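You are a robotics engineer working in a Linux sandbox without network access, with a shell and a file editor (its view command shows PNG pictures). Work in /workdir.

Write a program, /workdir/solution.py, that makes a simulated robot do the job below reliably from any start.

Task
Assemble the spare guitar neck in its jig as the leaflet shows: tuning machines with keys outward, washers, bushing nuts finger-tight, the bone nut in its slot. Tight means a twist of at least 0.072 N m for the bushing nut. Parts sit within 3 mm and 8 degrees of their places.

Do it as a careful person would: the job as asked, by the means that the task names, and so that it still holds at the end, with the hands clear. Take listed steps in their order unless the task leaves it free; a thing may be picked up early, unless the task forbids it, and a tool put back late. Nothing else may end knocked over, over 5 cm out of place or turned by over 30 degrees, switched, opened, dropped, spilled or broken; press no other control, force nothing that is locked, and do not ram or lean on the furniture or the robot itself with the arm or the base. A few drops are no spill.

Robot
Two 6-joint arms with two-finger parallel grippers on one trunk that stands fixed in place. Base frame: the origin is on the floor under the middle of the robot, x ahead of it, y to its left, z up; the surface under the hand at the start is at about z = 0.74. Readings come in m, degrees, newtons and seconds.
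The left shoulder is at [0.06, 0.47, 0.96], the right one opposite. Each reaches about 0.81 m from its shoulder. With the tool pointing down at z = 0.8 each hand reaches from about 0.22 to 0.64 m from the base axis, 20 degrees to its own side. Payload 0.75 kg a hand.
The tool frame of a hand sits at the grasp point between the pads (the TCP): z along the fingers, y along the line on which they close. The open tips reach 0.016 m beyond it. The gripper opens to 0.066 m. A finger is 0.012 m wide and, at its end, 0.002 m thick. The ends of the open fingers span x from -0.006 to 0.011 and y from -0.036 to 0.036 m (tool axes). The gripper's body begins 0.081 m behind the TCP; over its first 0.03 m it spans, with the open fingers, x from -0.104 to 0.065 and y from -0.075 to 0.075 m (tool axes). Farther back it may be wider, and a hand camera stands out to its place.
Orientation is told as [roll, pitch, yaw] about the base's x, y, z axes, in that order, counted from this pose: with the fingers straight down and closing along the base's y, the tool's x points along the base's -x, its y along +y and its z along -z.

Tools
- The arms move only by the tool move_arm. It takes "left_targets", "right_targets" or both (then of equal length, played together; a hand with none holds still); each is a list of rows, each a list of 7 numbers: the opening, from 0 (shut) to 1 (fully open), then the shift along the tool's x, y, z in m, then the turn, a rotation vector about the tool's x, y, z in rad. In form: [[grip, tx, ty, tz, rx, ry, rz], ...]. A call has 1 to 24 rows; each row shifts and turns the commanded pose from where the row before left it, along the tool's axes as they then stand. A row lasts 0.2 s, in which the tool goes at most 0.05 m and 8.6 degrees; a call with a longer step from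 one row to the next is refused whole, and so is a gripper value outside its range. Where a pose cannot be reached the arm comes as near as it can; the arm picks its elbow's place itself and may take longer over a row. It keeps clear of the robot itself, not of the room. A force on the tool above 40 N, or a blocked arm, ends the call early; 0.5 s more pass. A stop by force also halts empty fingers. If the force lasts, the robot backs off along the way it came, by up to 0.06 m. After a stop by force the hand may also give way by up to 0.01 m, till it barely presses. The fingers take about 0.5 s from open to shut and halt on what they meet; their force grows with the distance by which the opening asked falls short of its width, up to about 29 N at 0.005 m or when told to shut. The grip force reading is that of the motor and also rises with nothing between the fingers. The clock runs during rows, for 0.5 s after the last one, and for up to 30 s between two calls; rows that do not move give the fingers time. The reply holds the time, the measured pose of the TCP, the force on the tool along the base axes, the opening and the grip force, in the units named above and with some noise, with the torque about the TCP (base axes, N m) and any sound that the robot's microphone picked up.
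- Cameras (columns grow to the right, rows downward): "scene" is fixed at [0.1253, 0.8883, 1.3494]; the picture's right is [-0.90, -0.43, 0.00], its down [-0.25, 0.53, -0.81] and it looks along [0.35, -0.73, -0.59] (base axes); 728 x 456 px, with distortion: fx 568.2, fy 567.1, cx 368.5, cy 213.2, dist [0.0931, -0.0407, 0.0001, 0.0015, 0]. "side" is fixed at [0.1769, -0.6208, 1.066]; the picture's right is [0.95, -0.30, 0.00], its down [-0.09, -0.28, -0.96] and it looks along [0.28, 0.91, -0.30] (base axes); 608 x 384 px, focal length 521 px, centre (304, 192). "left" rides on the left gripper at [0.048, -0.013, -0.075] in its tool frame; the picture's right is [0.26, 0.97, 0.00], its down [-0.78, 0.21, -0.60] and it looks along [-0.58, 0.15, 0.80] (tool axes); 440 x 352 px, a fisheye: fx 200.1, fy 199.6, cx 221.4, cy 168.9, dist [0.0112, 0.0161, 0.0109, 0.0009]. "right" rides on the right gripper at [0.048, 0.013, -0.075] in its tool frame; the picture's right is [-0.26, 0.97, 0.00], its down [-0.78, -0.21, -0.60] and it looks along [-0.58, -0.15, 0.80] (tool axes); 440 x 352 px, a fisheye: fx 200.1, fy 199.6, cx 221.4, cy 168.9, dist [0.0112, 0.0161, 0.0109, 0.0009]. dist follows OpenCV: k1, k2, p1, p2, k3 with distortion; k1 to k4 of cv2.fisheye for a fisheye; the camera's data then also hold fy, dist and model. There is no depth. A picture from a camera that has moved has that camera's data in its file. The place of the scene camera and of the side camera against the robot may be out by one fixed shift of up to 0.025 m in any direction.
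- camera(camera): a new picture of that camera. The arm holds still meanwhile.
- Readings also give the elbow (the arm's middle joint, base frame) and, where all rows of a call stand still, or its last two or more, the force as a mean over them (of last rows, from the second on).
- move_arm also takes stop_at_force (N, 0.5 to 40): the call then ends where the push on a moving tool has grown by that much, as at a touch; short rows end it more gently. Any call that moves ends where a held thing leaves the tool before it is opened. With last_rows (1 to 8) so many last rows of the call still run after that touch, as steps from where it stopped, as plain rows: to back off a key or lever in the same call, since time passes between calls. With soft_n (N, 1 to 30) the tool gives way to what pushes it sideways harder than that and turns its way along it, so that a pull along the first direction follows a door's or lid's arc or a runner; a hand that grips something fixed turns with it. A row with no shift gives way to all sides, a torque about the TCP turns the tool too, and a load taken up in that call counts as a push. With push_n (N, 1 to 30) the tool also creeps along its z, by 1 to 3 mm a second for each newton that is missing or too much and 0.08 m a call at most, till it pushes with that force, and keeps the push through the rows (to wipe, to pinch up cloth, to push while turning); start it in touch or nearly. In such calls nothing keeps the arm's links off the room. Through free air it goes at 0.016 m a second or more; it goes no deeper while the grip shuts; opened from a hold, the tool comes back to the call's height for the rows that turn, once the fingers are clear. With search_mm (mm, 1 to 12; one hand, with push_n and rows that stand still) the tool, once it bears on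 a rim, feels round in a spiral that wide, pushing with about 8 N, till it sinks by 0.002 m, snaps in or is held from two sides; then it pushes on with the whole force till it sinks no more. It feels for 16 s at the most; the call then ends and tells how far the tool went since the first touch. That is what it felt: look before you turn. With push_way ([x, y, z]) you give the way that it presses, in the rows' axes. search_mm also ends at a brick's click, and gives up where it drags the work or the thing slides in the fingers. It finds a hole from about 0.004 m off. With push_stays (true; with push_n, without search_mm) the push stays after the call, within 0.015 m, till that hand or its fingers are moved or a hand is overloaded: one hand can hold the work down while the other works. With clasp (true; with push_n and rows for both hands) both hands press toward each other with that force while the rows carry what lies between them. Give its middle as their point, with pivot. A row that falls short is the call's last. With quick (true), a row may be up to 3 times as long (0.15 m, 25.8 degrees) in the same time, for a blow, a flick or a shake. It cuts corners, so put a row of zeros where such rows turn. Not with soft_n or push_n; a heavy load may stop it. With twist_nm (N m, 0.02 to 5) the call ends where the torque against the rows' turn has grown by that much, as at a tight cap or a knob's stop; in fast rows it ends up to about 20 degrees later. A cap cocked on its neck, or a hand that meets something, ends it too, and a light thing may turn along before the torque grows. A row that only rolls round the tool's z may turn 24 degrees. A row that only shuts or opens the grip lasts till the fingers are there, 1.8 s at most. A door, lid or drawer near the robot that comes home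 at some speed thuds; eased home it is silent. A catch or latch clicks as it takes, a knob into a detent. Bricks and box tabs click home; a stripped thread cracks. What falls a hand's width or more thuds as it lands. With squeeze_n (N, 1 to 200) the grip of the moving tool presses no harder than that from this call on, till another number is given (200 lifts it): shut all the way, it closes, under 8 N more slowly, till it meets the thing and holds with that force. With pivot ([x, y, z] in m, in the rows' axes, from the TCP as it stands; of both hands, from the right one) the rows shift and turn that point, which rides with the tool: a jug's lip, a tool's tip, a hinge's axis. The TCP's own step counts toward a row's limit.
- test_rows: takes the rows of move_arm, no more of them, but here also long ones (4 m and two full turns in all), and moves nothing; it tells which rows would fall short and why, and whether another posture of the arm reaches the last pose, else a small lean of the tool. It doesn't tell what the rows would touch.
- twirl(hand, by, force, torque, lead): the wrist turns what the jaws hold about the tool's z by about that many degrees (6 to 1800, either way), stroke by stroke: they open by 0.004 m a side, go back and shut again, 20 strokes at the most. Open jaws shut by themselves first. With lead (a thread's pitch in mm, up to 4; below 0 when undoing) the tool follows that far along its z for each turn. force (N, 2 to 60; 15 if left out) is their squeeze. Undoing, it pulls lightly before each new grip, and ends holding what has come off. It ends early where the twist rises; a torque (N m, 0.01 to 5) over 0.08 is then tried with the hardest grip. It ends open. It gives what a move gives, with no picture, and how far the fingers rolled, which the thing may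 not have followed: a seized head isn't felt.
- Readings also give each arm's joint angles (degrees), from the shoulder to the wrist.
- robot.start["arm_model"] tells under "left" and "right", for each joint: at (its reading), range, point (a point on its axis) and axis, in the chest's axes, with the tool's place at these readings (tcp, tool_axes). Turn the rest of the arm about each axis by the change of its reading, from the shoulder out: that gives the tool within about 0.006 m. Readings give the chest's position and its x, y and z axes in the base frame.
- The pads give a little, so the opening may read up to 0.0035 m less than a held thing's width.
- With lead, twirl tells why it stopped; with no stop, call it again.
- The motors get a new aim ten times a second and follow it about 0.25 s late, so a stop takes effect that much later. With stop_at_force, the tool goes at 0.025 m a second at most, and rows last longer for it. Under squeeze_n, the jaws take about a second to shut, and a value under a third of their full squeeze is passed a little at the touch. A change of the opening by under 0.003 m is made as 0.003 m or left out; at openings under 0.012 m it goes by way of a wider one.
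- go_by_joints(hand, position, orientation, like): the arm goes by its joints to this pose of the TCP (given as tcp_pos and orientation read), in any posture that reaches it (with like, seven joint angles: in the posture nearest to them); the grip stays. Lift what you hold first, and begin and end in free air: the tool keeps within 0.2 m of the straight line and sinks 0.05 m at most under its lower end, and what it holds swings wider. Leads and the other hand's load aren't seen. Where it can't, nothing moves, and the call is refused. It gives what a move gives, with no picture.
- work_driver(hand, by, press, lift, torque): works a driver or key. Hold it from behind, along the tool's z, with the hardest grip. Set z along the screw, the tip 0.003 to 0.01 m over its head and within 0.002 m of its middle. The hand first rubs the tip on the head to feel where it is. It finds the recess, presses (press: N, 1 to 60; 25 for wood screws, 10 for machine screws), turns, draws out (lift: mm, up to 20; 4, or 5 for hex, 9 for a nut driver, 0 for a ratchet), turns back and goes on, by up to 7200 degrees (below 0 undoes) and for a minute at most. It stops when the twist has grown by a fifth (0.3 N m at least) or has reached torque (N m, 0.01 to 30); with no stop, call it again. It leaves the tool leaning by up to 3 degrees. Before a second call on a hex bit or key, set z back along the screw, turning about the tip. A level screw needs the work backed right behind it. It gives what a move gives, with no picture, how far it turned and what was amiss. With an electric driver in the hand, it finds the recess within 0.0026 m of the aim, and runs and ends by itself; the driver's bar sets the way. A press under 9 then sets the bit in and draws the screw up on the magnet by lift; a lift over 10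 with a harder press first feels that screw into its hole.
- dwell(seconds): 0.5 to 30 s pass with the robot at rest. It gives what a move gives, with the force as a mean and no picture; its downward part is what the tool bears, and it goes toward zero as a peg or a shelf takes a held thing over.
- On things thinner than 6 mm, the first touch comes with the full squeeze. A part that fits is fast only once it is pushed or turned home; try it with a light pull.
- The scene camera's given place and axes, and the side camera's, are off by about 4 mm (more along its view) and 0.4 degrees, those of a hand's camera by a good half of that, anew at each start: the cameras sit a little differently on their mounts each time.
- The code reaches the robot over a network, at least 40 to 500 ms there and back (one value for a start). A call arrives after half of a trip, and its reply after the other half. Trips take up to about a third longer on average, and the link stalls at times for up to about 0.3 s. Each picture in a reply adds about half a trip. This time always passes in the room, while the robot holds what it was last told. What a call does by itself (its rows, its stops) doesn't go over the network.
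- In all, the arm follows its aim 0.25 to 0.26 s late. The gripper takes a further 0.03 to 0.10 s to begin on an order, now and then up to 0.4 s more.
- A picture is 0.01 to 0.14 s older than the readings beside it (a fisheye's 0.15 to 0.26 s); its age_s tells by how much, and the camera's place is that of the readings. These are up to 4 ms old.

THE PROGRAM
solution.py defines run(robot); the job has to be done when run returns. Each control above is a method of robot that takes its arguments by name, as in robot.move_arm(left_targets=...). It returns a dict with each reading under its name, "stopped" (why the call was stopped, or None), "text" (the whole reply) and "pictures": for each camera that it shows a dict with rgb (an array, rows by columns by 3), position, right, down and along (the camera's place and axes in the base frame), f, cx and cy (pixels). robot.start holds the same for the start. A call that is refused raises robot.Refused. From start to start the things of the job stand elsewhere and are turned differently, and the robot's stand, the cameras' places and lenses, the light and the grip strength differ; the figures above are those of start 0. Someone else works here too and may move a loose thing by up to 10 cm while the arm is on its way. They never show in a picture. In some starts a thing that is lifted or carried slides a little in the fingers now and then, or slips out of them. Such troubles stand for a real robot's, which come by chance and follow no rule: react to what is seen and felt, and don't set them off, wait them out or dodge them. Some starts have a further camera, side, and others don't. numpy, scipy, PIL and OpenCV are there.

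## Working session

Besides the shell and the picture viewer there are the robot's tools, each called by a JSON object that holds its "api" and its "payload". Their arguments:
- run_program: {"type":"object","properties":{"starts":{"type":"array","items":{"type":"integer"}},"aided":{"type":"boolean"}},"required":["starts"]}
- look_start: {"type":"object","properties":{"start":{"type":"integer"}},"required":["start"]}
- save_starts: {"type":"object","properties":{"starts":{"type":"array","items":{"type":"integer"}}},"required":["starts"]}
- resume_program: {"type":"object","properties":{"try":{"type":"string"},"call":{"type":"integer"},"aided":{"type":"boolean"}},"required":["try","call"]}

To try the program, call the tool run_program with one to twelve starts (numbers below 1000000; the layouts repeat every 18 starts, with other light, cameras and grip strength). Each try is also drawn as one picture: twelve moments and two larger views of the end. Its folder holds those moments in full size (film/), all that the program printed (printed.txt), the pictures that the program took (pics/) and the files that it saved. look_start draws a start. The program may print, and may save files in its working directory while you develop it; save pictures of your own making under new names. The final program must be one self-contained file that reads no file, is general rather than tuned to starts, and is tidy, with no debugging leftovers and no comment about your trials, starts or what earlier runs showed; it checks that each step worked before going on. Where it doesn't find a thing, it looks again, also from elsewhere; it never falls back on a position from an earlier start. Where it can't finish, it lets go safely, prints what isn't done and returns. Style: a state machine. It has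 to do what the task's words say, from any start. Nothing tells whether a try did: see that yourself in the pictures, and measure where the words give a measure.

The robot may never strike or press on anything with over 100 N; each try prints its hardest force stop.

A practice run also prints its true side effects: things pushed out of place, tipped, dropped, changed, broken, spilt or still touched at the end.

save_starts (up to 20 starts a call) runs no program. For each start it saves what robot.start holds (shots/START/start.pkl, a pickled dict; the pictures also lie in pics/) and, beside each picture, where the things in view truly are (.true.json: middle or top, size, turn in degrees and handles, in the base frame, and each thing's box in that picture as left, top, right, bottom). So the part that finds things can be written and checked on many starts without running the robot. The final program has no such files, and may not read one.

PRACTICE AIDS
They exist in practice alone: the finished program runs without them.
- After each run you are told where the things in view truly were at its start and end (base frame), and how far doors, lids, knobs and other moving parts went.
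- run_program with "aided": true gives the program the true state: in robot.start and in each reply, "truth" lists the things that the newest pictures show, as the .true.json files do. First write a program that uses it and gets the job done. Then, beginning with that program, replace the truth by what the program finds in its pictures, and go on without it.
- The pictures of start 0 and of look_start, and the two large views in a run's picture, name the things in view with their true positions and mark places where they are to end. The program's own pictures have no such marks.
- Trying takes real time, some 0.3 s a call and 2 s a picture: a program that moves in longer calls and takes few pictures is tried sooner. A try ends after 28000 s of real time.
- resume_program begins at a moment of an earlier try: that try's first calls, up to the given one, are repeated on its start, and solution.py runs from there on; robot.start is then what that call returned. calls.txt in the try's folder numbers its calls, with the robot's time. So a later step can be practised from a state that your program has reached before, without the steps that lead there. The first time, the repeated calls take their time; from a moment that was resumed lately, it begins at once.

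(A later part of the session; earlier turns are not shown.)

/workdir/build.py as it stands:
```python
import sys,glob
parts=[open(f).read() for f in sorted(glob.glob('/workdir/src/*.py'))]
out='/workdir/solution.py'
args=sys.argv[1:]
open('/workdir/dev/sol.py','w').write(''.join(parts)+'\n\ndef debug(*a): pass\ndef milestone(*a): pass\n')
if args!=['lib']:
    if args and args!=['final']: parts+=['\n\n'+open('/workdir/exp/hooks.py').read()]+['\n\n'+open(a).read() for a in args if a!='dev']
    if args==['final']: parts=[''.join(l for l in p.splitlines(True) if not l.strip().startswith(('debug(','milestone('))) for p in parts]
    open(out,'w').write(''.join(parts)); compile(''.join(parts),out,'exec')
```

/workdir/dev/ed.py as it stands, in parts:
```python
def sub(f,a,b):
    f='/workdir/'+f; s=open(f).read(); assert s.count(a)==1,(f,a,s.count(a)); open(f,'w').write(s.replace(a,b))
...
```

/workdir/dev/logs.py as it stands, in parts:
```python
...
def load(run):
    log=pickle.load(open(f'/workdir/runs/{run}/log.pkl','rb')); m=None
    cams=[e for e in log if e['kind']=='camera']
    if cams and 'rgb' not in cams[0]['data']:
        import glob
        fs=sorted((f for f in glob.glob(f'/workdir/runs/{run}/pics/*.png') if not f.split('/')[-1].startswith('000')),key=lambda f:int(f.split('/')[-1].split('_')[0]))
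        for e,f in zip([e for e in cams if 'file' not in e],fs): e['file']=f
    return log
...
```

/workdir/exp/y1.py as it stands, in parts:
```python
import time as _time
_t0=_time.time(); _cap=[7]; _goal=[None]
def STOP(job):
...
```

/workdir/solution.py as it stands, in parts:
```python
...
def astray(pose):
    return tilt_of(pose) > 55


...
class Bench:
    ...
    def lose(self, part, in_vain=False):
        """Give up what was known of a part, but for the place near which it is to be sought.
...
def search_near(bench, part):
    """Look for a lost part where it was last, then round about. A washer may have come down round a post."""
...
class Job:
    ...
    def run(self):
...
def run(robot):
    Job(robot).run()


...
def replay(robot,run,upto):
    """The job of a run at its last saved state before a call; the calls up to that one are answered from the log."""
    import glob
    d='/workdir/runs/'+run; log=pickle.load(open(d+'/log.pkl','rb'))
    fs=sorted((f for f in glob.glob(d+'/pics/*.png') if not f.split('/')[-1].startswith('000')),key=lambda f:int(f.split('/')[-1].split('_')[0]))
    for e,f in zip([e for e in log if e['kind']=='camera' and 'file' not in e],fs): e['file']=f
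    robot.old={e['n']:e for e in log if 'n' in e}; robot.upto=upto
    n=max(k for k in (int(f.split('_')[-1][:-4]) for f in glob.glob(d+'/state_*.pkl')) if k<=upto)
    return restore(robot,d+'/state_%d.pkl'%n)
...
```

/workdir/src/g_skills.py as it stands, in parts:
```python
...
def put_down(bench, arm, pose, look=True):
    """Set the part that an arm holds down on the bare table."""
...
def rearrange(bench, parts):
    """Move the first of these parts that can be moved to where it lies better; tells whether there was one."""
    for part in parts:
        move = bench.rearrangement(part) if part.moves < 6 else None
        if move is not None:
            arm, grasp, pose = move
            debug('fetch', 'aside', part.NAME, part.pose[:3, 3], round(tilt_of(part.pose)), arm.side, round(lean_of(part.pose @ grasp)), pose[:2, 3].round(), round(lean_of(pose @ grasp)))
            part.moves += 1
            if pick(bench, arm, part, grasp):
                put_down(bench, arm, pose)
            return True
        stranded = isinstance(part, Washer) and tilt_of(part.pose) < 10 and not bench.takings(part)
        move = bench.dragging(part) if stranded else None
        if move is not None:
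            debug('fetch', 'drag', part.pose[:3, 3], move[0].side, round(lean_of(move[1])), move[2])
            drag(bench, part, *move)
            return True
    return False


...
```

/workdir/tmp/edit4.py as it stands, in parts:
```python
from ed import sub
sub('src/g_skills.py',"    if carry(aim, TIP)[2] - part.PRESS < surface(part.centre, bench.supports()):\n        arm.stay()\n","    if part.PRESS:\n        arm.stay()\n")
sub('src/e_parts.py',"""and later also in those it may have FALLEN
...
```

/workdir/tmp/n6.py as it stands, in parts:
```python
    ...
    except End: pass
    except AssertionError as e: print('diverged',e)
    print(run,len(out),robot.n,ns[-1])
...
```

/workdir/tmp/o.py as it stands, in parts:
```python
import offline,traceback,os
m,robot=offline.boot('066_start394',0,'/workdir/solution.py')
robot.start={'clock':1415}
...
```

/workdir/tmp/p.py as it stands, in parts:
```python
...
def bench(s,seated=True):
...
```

{"api": "resume_program", "payload": {"try": "072_start412", "call": 554}}

```text
start 412: the program ran to its end; ended at 1220 s after 106 calls; force stops 0; side effects: none; picture: runs/075_start412/film.png
truly, at the start (base frame, m): guitar neck middle [0.583, 0.115, 0.775], turned -90.0 degrees; tuning machine middle [0.326, 0.403, 0.76], turned -12.0 degrees; washer middle [0.335, 0.013, 0.749], turned -100.0 degrees; tuning machine middle [0.337, 0.337, 0.76], turned -141.0 degrees; washer middle [0.333, -0.022, 0.749], turned -91.0 degrees; tuning machine middle [0.341, 0.28, 0.76], turned -81.0 degrees; washer middle [0.321, -0.079, 0.749], turned -101.0 degrees; tuning machine middle [0.321, 0.218, 0.76], turned -111.0 degrees; washer middle [0.353, -0.093, 0.757], turned -90.0 degrees; tuning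 machine middle [0.4, 0.366, 0.76], turned 122.0 degrees; washer middle [0.364, -0.13, 0.753], turned -96.0 degrees; tuning machine middle [0.372, 0.14, 0.76], turned -118.0 degrees; washer middle [0.323, -0.169, 0.749], turned -96.0 degrees; bone nut middle [0.333, -0.203, 0.76], turned -90.0 degrees; bushing nut middle [0.347, 0.048, 0.754], turned -90.0 degrees; bushing nut middle [0.412, -0.075, 0.746], turned -26.0 degrees
truly, at the end (base frame, m): guitar neck middle [0.583, 0.115, 0.775], turned -90.0 degrees; tuning machine middle [0.504, -0.085, 0.78], turned -90.0 degrees; washer middle [0.335, 0.013, 0.749], turned -100.0 degrees; tuning machine middle [0.504, -0.165, 0.78], turned -90.0 degrees; washer middle [0.333, -0.022, 0.749], turned -91.0 degrees; tuning machine middle [0.429, -0.085, 0.78], turned 90.0 degrees; washer middle [0.321, -0.079, 0.749], turned -101.0 degrees; tuning machine middle [0.43, -0.125, 0.78], turned 90.0 degrees; washer middle [0.353, -0.093, 0.757], turned -90.0 degrees; tuning machine middle [0.506, -0.125, 0.78], turned -90.0 degrees; washer middle [0.364, -0.13, 0.753], turned -96.0 degrees; tuning machine middle [0.43, -0.165, 0.78], turned 89.0 degrees; washer middle [0.323, -0.169, 0.749], turned -96.0 degrees; bone nut middle [0.333, -0.203, 0.76], turned -90.0 degrees; bushing nut middle [0.347, 0.048, 0.754], turned -90.0 degrees; bushing nut middle [0.404, -0.226, 0.746], turned -175.0 degrees
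start 412 1002.3
In state machines: a tuning machine is not in sight
Not done: the neck is not in the jig
Not done: a washer is not on its post
Not done: a washer is not on its post
Not done: a washer is not on its post
Not done: a washer is not on its post
Not done: a washer is not on its post
Not done: a washer is not on its post
Not done: a bushing nut is not tight
Not done: a bushing nut is not tight
Not done: a bushing nut is not tight
Not done: a bushing nut is not tight
Not done: a bushing nut is not tight
Not done: a bushing nut is not tight
Not done: a bone nut is not in its slot
```

```bash
cd /workdir; cut -c1-130 runs/075_start412/debug.txt | grep -E "found (tun|bush)|TROUBLE|fetch|seat|machine " | head -30; cat > tmp/edit6.py <<'E'
import sys; sys.path.insert(0,'dev')
from ed import sub
sub('src/g_skills.py','''                put_down(bench, arm, pose)
            return True
''','''                put_down(bench, arm, pose)
                if isinstance(part, Washer) and astray(pose):
                    bench.lose(part)
                    search_near(bench, bench.lost.pop())
            return True
''')
sub('src/g_skills.py','''    """Move the first of these parts that can be moved to where it lies better; tells whether there was one."""''','''    """Move the first of these parts that can be moved to where it lies better; tells whether there was one.

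    A washer that is set down on its edge topples, so it is sought anew.
    """''')
E
python3 tmp/edit6.py; python3 build.py final; cp solution.py tmp/final_076.py; sed -i 's/_cap=\[7\]/_cap=[6]/' exp/y1.py; python3 build.py exp/y1.py
```

```text
19 found bushing nut [-120.4  173.3    7.7] 0 163
19 found bushing nut [-184.4  263.4   -0. ] 0 125
19 found bushing nut [-92.  212.1  -0. ] 0 116
19 TROUBLE machines Missing('a tuning machine is not in sight')
78 found tuning machine [-65. 115.   0.] 0 83
78 found bushing nut [-184.6  263.    -0. ] 0 167
78 found bushing nut [-120.5  172.9    7.7] 0 165
78 found bushing nut [-80.3 142.4  -0. ] 0 159
78 found bushing nut [-91.8 212.2  -0. ] 0 135
78 fetch tuning machine [-65. 115.   0.] 0 (-23.0, -40.0) right -8 None
80 sight tuning machine [-0.8  0.  -0.3  0.  -0.   0.8] 1.04
82 sight tuning machine [-0.  -0.1 -0.2  0.  -0.   1.4] 1.06
101 seat [-0.3 -0.3  0.1] 0.1 -0.1
105 sight tuning machine [ 0.8  0.1 -0.2 -1.1 -4.1 -1. ] 1.29
105 machine (-23.0, -40.0) [-0.8 -0.1 -0.2] 4.3 -1.0 [ 1.8 -0.8]
```

{"api": "resume_program", "payload": {"try": "072_start407", "call": 726}}

```text
start 407: the program ran to its end; ended at 1338 s after 131 calls; force stops 0; side effects: none; picture: runs/076_start407/film.png
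truly, at the start (base frame, m): guitar neck middle [0.633, 0.215, 0.775], turned -90.0 degrees; tuning machine middle [0.408, 0.401, 0.76], turned 125.0 degrees; washer middle [0.374, 0.122, 0.749], turned -97.0 degrees; tuning machine middle [0.406, 0.533, 0.76], turned -68.0 degrees; washer middle [0.403, 0.079, 0.757], turned -90.0 degrees; tuning machine middle [0.453, 0.106, 0.76], turned -131.0 degrees; washer middle [0.374, 0.045, 0.749], turned -98.0 degrees; tuning machine middle [0.448, 0.315, 0.76], turned -88.0 degrees; washer middle [0.403, 0.007, 0.757], turned -90.0 degrees; tuning machine middle [0.342, 0.329, 0.76], turned 19.0 degrees; washer middle [0.38, -0.025, 0.749], turned -95.0 degrees; tuning machine middle [0.35, 0.212, 0.76], turned 92.0 degrees; washer middle [0.417, -0.065, 0.749], turned -86.0 degrees; bone nut middle [0.383, -0.103, 0.76], turned -90.0 degrees; bushing nut middle [0.59, 0.294, 0.746], turned -108.0 degrees; bushing nut middle [0.327, 0.172, 0.746], turned 99.0 degrees
truly, at the end (base frame, m): guitar neck middle [0.518, 0.215, 0.783], turned -90.0 degrees; tuning machine middle [0.554, -0.065, 0.78], turned -91.0 degrees; washer middle [0.494, 0.016, 0.786], turned -143.0 degrees; tuning machine middle [0.554, -0.025, 0.78], turned -90.0 degrees; washer middle [0.54, -0.023, 0.786], turned -137.0 degrees; tuning machine middle [0.48, -0.065, 0.78], turned 89.0 degrees; washer middle [0.539, -0.065, 0.786], turned -146.0 degrees; tuning machine middle [0.48, -0.025, 0.78], turned 90.0 degrees; washer middle [0.54, 0.015, 0.786], turned -90.0 degrees; tuning machine middle [0.48, 0.015, 0.78], turned 89.0 degrees; washer middle [0.494, -0.066, 0.786], turned -31.0 degrees; tuning machine middle [0.554, 0.015, 0.78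], turned -90.0 degrees; washer middle [0.493, -0.025, 0.786], turned -40.0 degrees; bone nut middle [0.383, -0.103, 0.76], turned -90.0 degrees; bushing nut middle [0.59, 0.294, 0.746], turned -108.0 degrees; bushing nut middle [0.327, 0.172, 0.746], turned 99.0 degrees
start 407 1166.1
open [(23.0, 0.0)]
In state washers: the fingers have missed a washer
Not done: a bushing nut is not tight
Not done: a bushing nut is not tight
Not done: a bushing nut is not tight
Not done: a bushing nut is not tight
Not done: a bushing nut is not tight
Not done: a bushing nut is not tight
Not done: a bone nut is not in its slot
```

```bash
cd /workdir && python3 build.py final && cmp solution.py tmp/final_076.py && echo same; cut -c1-130 runs/076_start407/debug.txt | grep -E "found washer|TROUBLE|fetch|picked|put down|landed" | head -24
awk 'length>120' solution.py | wc -l; grep -n -i -E "debug|milestone|pickle|open\(|truth|trial|start [0-9]|earlier run" solution.py | head; python3 -m pyflakes solution.py 2>&1 | head -5; diff tmp/final_071.py solution.py; ls -d runs/06[5-9]_* runs/070_* | tr '\n' ' '; ls shots | tr '\n' ' '
```

```text
same
23 found washer [-118.8  106.9   14.3] 65 118
23 fetch aside washer [-118.8  106.9   14.3] 65 left 0 [-65. 116.] 0
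33 landed [-0.4  0.4 -2.3]
35 picked [ 0.1 -0.3 -2.2] 14.5
43 put down [-66.1 115.4   5.8] 65
49 found washer [-63.6 112.4  -0. ] 0 160
49 fetch washer [-63.6 112.4  -0. ] 0 (23.0, 0.0) left 0 [-198.   20.]
57 landed [-0.7 -0.  -0.7]
59 picked [-0.5  0.1 -0.7] 14.3
67 put down [-198.7   19.3    1. ] 0
69 fetch washer [-198.7   19.3    0. ] 0 (23.0, 0.0) right 0 None
90 landed [0.5 0.  0.8]
92 picked [2.2 1.5 3.2] 0.0
93 TROUBLE washers Trouble('the fingers have missed a washer')
102 found washer [-201.2   21.3    0. ] 0 94
102 fetch washer [-201.2   21.3    0. ] 0 (23.0, 0.0) right 0 None
116 landed [ 0.9 -0.1  0.6]
118 picked [ 1.  -0.9  0.9] 14.3
0
python3.13: No module named pyflakes
231a232
> PEGS = np.array([(20, y, BOARD_TOP) for y in range(-75, 106, 36)])
313d313
<     rows = np.arange(-75, 106, 36)
315c315
<                 [Prism(circle(radius, 8) + (x, y), BOARD_TOP, top) for y in rows
---
>                 [Prism(circle(radius, 8) + (x, y), BOARD_TOP, top) for y in PEGS[:, 1]
1397c1397,1398
<     THICKNESS, CENTRE, TURNS = 1.8, (0, 0, 0.9), range(0, 360, 24)
---
>     THICKNESS, TURNS = 1.8, range(0, 360, 24)
>     CENTRE = HANDLE = (0, 0, THICKNESS / 2)
1401a1403
>     PROPPED = shift(6.3) @ laid(turn(Y, 65), CENTRE, 7.3)
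1711c1713
<         One that lies astray is tipped. Any other, or one that can't be tipped where it lies, is taken to a roomy place.
---
>         One that would stay astray is tipped. Any other, or one that can't be tipped there, is taken to a roomy place.
1714c1716,1717
<         for arm, grasp, lean in itertools.chain(self.tippings(part, part.pose) if astray(part.pose) else [], moves):
---
>         tippings = self.tippings(part, part.pose) if astray(part.settled(part.pose)) else []
>         for arm, grasp, lean in itertools.chain(tippings, moves):
1926c1929
<     if carry(aim, TIP)[2] - part.PRESS < surface(part.centre, bench.supports()):
---
>     if part.PRESS:
2032c2035,2038
<     """Move the first of these parts that can be moved to where it lies better; tells whether there was one."""
---
>     """Move the first of these parts that can be moved to where it lies better; tells whether there was one.
> 
>     A washer that is set down on its edge topples, so it is sought anew.
>     """
2039a2046,2048
>                 if isinstance(part, Washer) and astray(pose):
>                     bench.lose(part)
>                     search_near(bench, bench.lost.pop())
2650c2659,2662
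<     find_parts(bench, pictures, KINDS if count > 2 else bench.mislaid)
---
>     known, fallen = len(bench.parts), KINDS if count > 2 else bench.mislaid
>     find_parts(bench, pictures, fallen)
>     if len(bench.parts) == known:
>         find_afresh(bench, pictures, fallen)
2710a2723,2737
> def propped_washers(bench, views, places):
>     """For each peg among these places, the washer propped against it that suits the views best.
> 
>     It mirrors the board and so has a faint outline, but little else fits so steep a ring just there.
>     """
>     for peg in carry(bench.board.pose, PEGS):
>         if norm((places - peg)[:, :2]).min() < 7:
>             poses = [shift(*peg) @ turn(Z, yaw) @ Washer.PROPPED for yaw in range(0, 360, 6)]
>             washer = Washer(max(poses, key=lambda pose: outline_scores(views, Washer.OUTLINE, pose[None])[0]))
>             spread = 0.5, 0.5, 0.3, 2, 2, 3
>             washer.pose, score = fit_outline(views, washer.outline, washer.pose, spread, washer.level_axes(), 5, 60)
>             washer.score = score + 0.2
>             yield washer
> 
> 
2731a2759,2760
>     if fallen and kind is Washer:
>         yield from propped_washers(bench, views, places)
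2755a2785,2794
>             bench.parts.append(part)
> 
> 
> def find_afresh(bench, pictures, fallen):
>     """Seek all loose parts anew, as one may have pushed another off its place; keep what that doesn't gainsay."""
>     loose = [part for part in bench.parts if part.post is None]
>     bench.parts = [part for part in bench.parts if part.post is not None]
>     find_parts(bench, pictures, fallen)
>     for part in loose:
>         if bench.missing(type(part)) and is_new(bench, part):
runs/065_start371 runs/065_start372 runs/065_start374 runs/065_start376 runs/066_start378 runs/066_start379 runs/066_start380 runs/066_start381 runs/066_start383 runs/066_start385 runs/066_start386 runs/066_start388 runs/066_start390 runs/066_start391 runs/066_start393 runs/066_start394 runs/067_start394 runs/068_start377 runs/069_start394 runs/070_start377 0 1 10 1013 11 12 13 14 15 16 17 18 2 23 29 3 36 4 405 407 408 41 410 412 5 6 7 8 9 
```

```bash
cd /workdir && cat > tmp/replay_final.py <<'E'
import sys,pickle,glob,json,time,importlib.util,numpy as np,cv2
spec=importlib.util.spec_from_file_location('sol','/workdir/solution.py'); sol=importlib.util.module_from_spec(spec); sys.modules['sol']=sol; spec.loader.exec_module(sol)
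d='/workdir/runs/'+sys.argv[1]; log=pickle.load(open(d+'/log.pkl','rb'))
fs=sorted((f for f in glob.glob(d+'/pics/*.png') if not f.split('/')[-1].startswith('000')),key=lambda f:int(f.split('/')[-1].split('_')[0]))
calls=[e for e in log if 'n' in e]
for e,f in zip([e for e in calls if e['kind']=='camera'],fs): e['file']=f
class Stop(BaseException): pass
def flat(x):
    if isinstance(x,dict): return [v for k in sorted(x) for v in flat(x[k])]
    if isinstance(x,(list,tuple,np.ndarray)): return [v for y in x for v in flat(y)]
    return [] if isinstance(x,str) or x is None else [float(x)]
class Robot:
    class Refused(Exception): pass
    n=0; worst=0; t0=time.time()
    start=dict(log[0]['reply'],pictures={f[:-4].split('_')[-1]:dict(json.load(open(f[:-4]+'.json')),rgb=cv2.imread(f)[...,::-1]) for f in glob.glob(d+'/pics/000_*.png')})
    def __getattr__(s,name):
        def call(**kw):
            if time.time()-s.t0>480: raise Stop('time')
            e=calls[s.n]; a,b=flat(kw),flat(e['args'])
            if e['kind']!=name or len(a)!=len(b): raise Stop(('diverged',name,e['kind'],e['tag']))
            if a: s.worst=max(s.worst,np.abs(np.subtract(a,b)).max())
            s.n+=1; r=dict(e['reply'],text=e.get('text') or '')
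            if name=='camera': r['pictures']={kw['camera']:dict(e['data'],rgb=cv2.imread(e['file'])[...,::-1])}
            return r
        return call
r=Robot()
try: sol.run(r); print('ran to its end')
except Stop as e: print('stop',e)
print(sys.argv[1],r.n,'of',len(calls),calls[min(r.n,len(calls)-1)]['tag'],'largest difference',r.worst,round(time.time()-r.t0),'s')
E
ls runs/066_start378/pics/000_* | head -8
export OMP_NUM_THREADS=1 OPENBLAS_NUM_THREADS=1
(timeout 520 python3 tmp/replay_final.py 066_start378 > tmp/oa 2>&1 & timeout 520 python3 tmp/replay_final.py 066_start383 > tmp/ob 2>&1; wait); tail -n 6 tmp/oa tmp/ob | cut -c1-200
```

```text
runs/066_start378/pics/000_left.json
runs/066_start378/pics/000_left.png
runs/066_start378/pics/000_right.json
runs/066_start378/pics/000_right.png
runs/066_start378/pics/000_scene.json
runs/066_start378/pics/000_scene.png
runs/066_start378/pics/000_side.json
runs/066_start378/pics/000_side.png
==> tmp/oa <==
In state machines: a tuning machine does not stand flat in its pocket
In state washers: the fingers have missed a washer
In state washers: the fingers have missed a washer
In state washers: no loose washer is in sight
ran to its end
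066_start378 1954 of 1954 finish largest difference 0 163 s

==> tmp/ob <==
In state machines: a tuning machine is not where it was
In state nuts: no loose bushing nut is in sight
In state nuts: the fingers do not get down round a bushing nut
ran to its end
066_start383 1832 of 1832 finish largest difference 0 132 s
```

```bash
cd /workdir && export OMP_NUM_THREADS=1 OPENBLAS_NUM_THREADS=1
printf '%s\n' 066_start379 066_start380 066_start381 066_start385 066_start386 066_start388 | timeout 450 xargs -P2 -I{} sh -c 'python3 tmp/replay_final.py {} 2>&1 | tail -n 2 | tr "\n" " "; echo' | cut -c1-200; cmp solution.py tmp/final_076.py && echo "final in place"
```

```text
ran to its end 066_start380 1873 of 1873 finish largest difference 0 133 s 
ran to its end 066_start379 1647 of 1647 finish largest difference 0 144 s 
ran to its end 066_start381 1791 of 1791 finish largest difference 0 111 s 
stop ('diverged', 'move_arm', 'move_arm', 'bone') 066_start385 1779 of 1792 bone largest difference 0.10996632619081481 203 s 
ran to its end 066_start386 1671 of 1671 finish largest difference 0 131 s 
final in place
```

```bash
cd /workdir && export OMP_NUM_THREADS=1 OPENBLAS_NUM_THREADS=1; pkill -f replay_final; tail -n 14 runs/066_start385/debug.txt | cut -c1-130; cat runs/066_start385/printed.txt | cut -c1-120 | tail -n 5
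sed "s#/workdir/solution.py#/workdir/tmp/final_071.py#; s/if a: s.worst=.*/if a and not s.worst and np.abs(np.subtract(a,b)).max(): s.worst=1; print('first difference at',s.n,e['tag'],name)/" tmp/replay_final.py > tmp/replay_071.py
sed "s/if a: s.worst=.*/if a and not s.worst and np.abs(np.subtract(a,b)).max(): s.worst=1; print('first difference at',s.n,e['tag'],name)/" tmp/replay_final.py > tmp/replay_now.py
(timeout 240 python3 -u tmp/replay_071.py 066_start385 > tmp/oa 2>&1 & timeout 240 python3 -u tmp/replay_now.py 066_start385 > tmp/ob 2>&1; wait); grep -v "^In state" tmp/oa tmp/ob | cut -c1-160; cmp solution.py tmp/final_076.py && echo "final in place"
```

```text
1751 sight bone nut [-0.  -0.4 -0.4 -0.  -0.  -0.2] 1.28
1753 sight bone nut [ 0.1  0.  -0.   0.  -0.  -0.1] 1.32
1763 landed [ 0.  -0.  -0.2]
1764 picked [ 1.  -1.6 -0.1] 41.0
1766 in hand [ 0.1 -0.6  0.7 -0.  -0.   0. ] 81 81
1768 in hand [ 0.  0. -0.  0. -0. -0.] 102 102
1778 bone landed [-0.6 -4.   2.5]
1779 bone pushed [-1.8  0.2  1.3]
1780 bone down [-1.  -0.2 -1.1]
1781 bone centred [-1.6 -0.2  0.1]
1782 bone centred [ 0.2 -0.6  1.3]
1789 sight bone nut [-0.2  0.2 -0.8  1.  -0.4 -0.5] 1.52
1789 bone [ 0.3  0.2 -0.7] 1.0 -0.5
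1789 == state (0, 'finish', 0) t=3514
In state nuts: no loose bushing nut is in sight
In state nuts: no loose bushing nut is in sight
In state nuts: no loose bushing nut is in sight
tmp/oa:stop ('diverged', 'move_arm', 'go_by_joints', 'washers')
tmp/oa:066_start385 505 of 1792 washers largest difference 0 89 s
tmp/ob:first difference at 1749 bone move_arm
tmp/ob:stop ('diverged', 'move_arm', 'move_arm', 'bone')
tmp/ob:066_start385 1779 of 1792 bone largest difference 1 194 s
final in place
```

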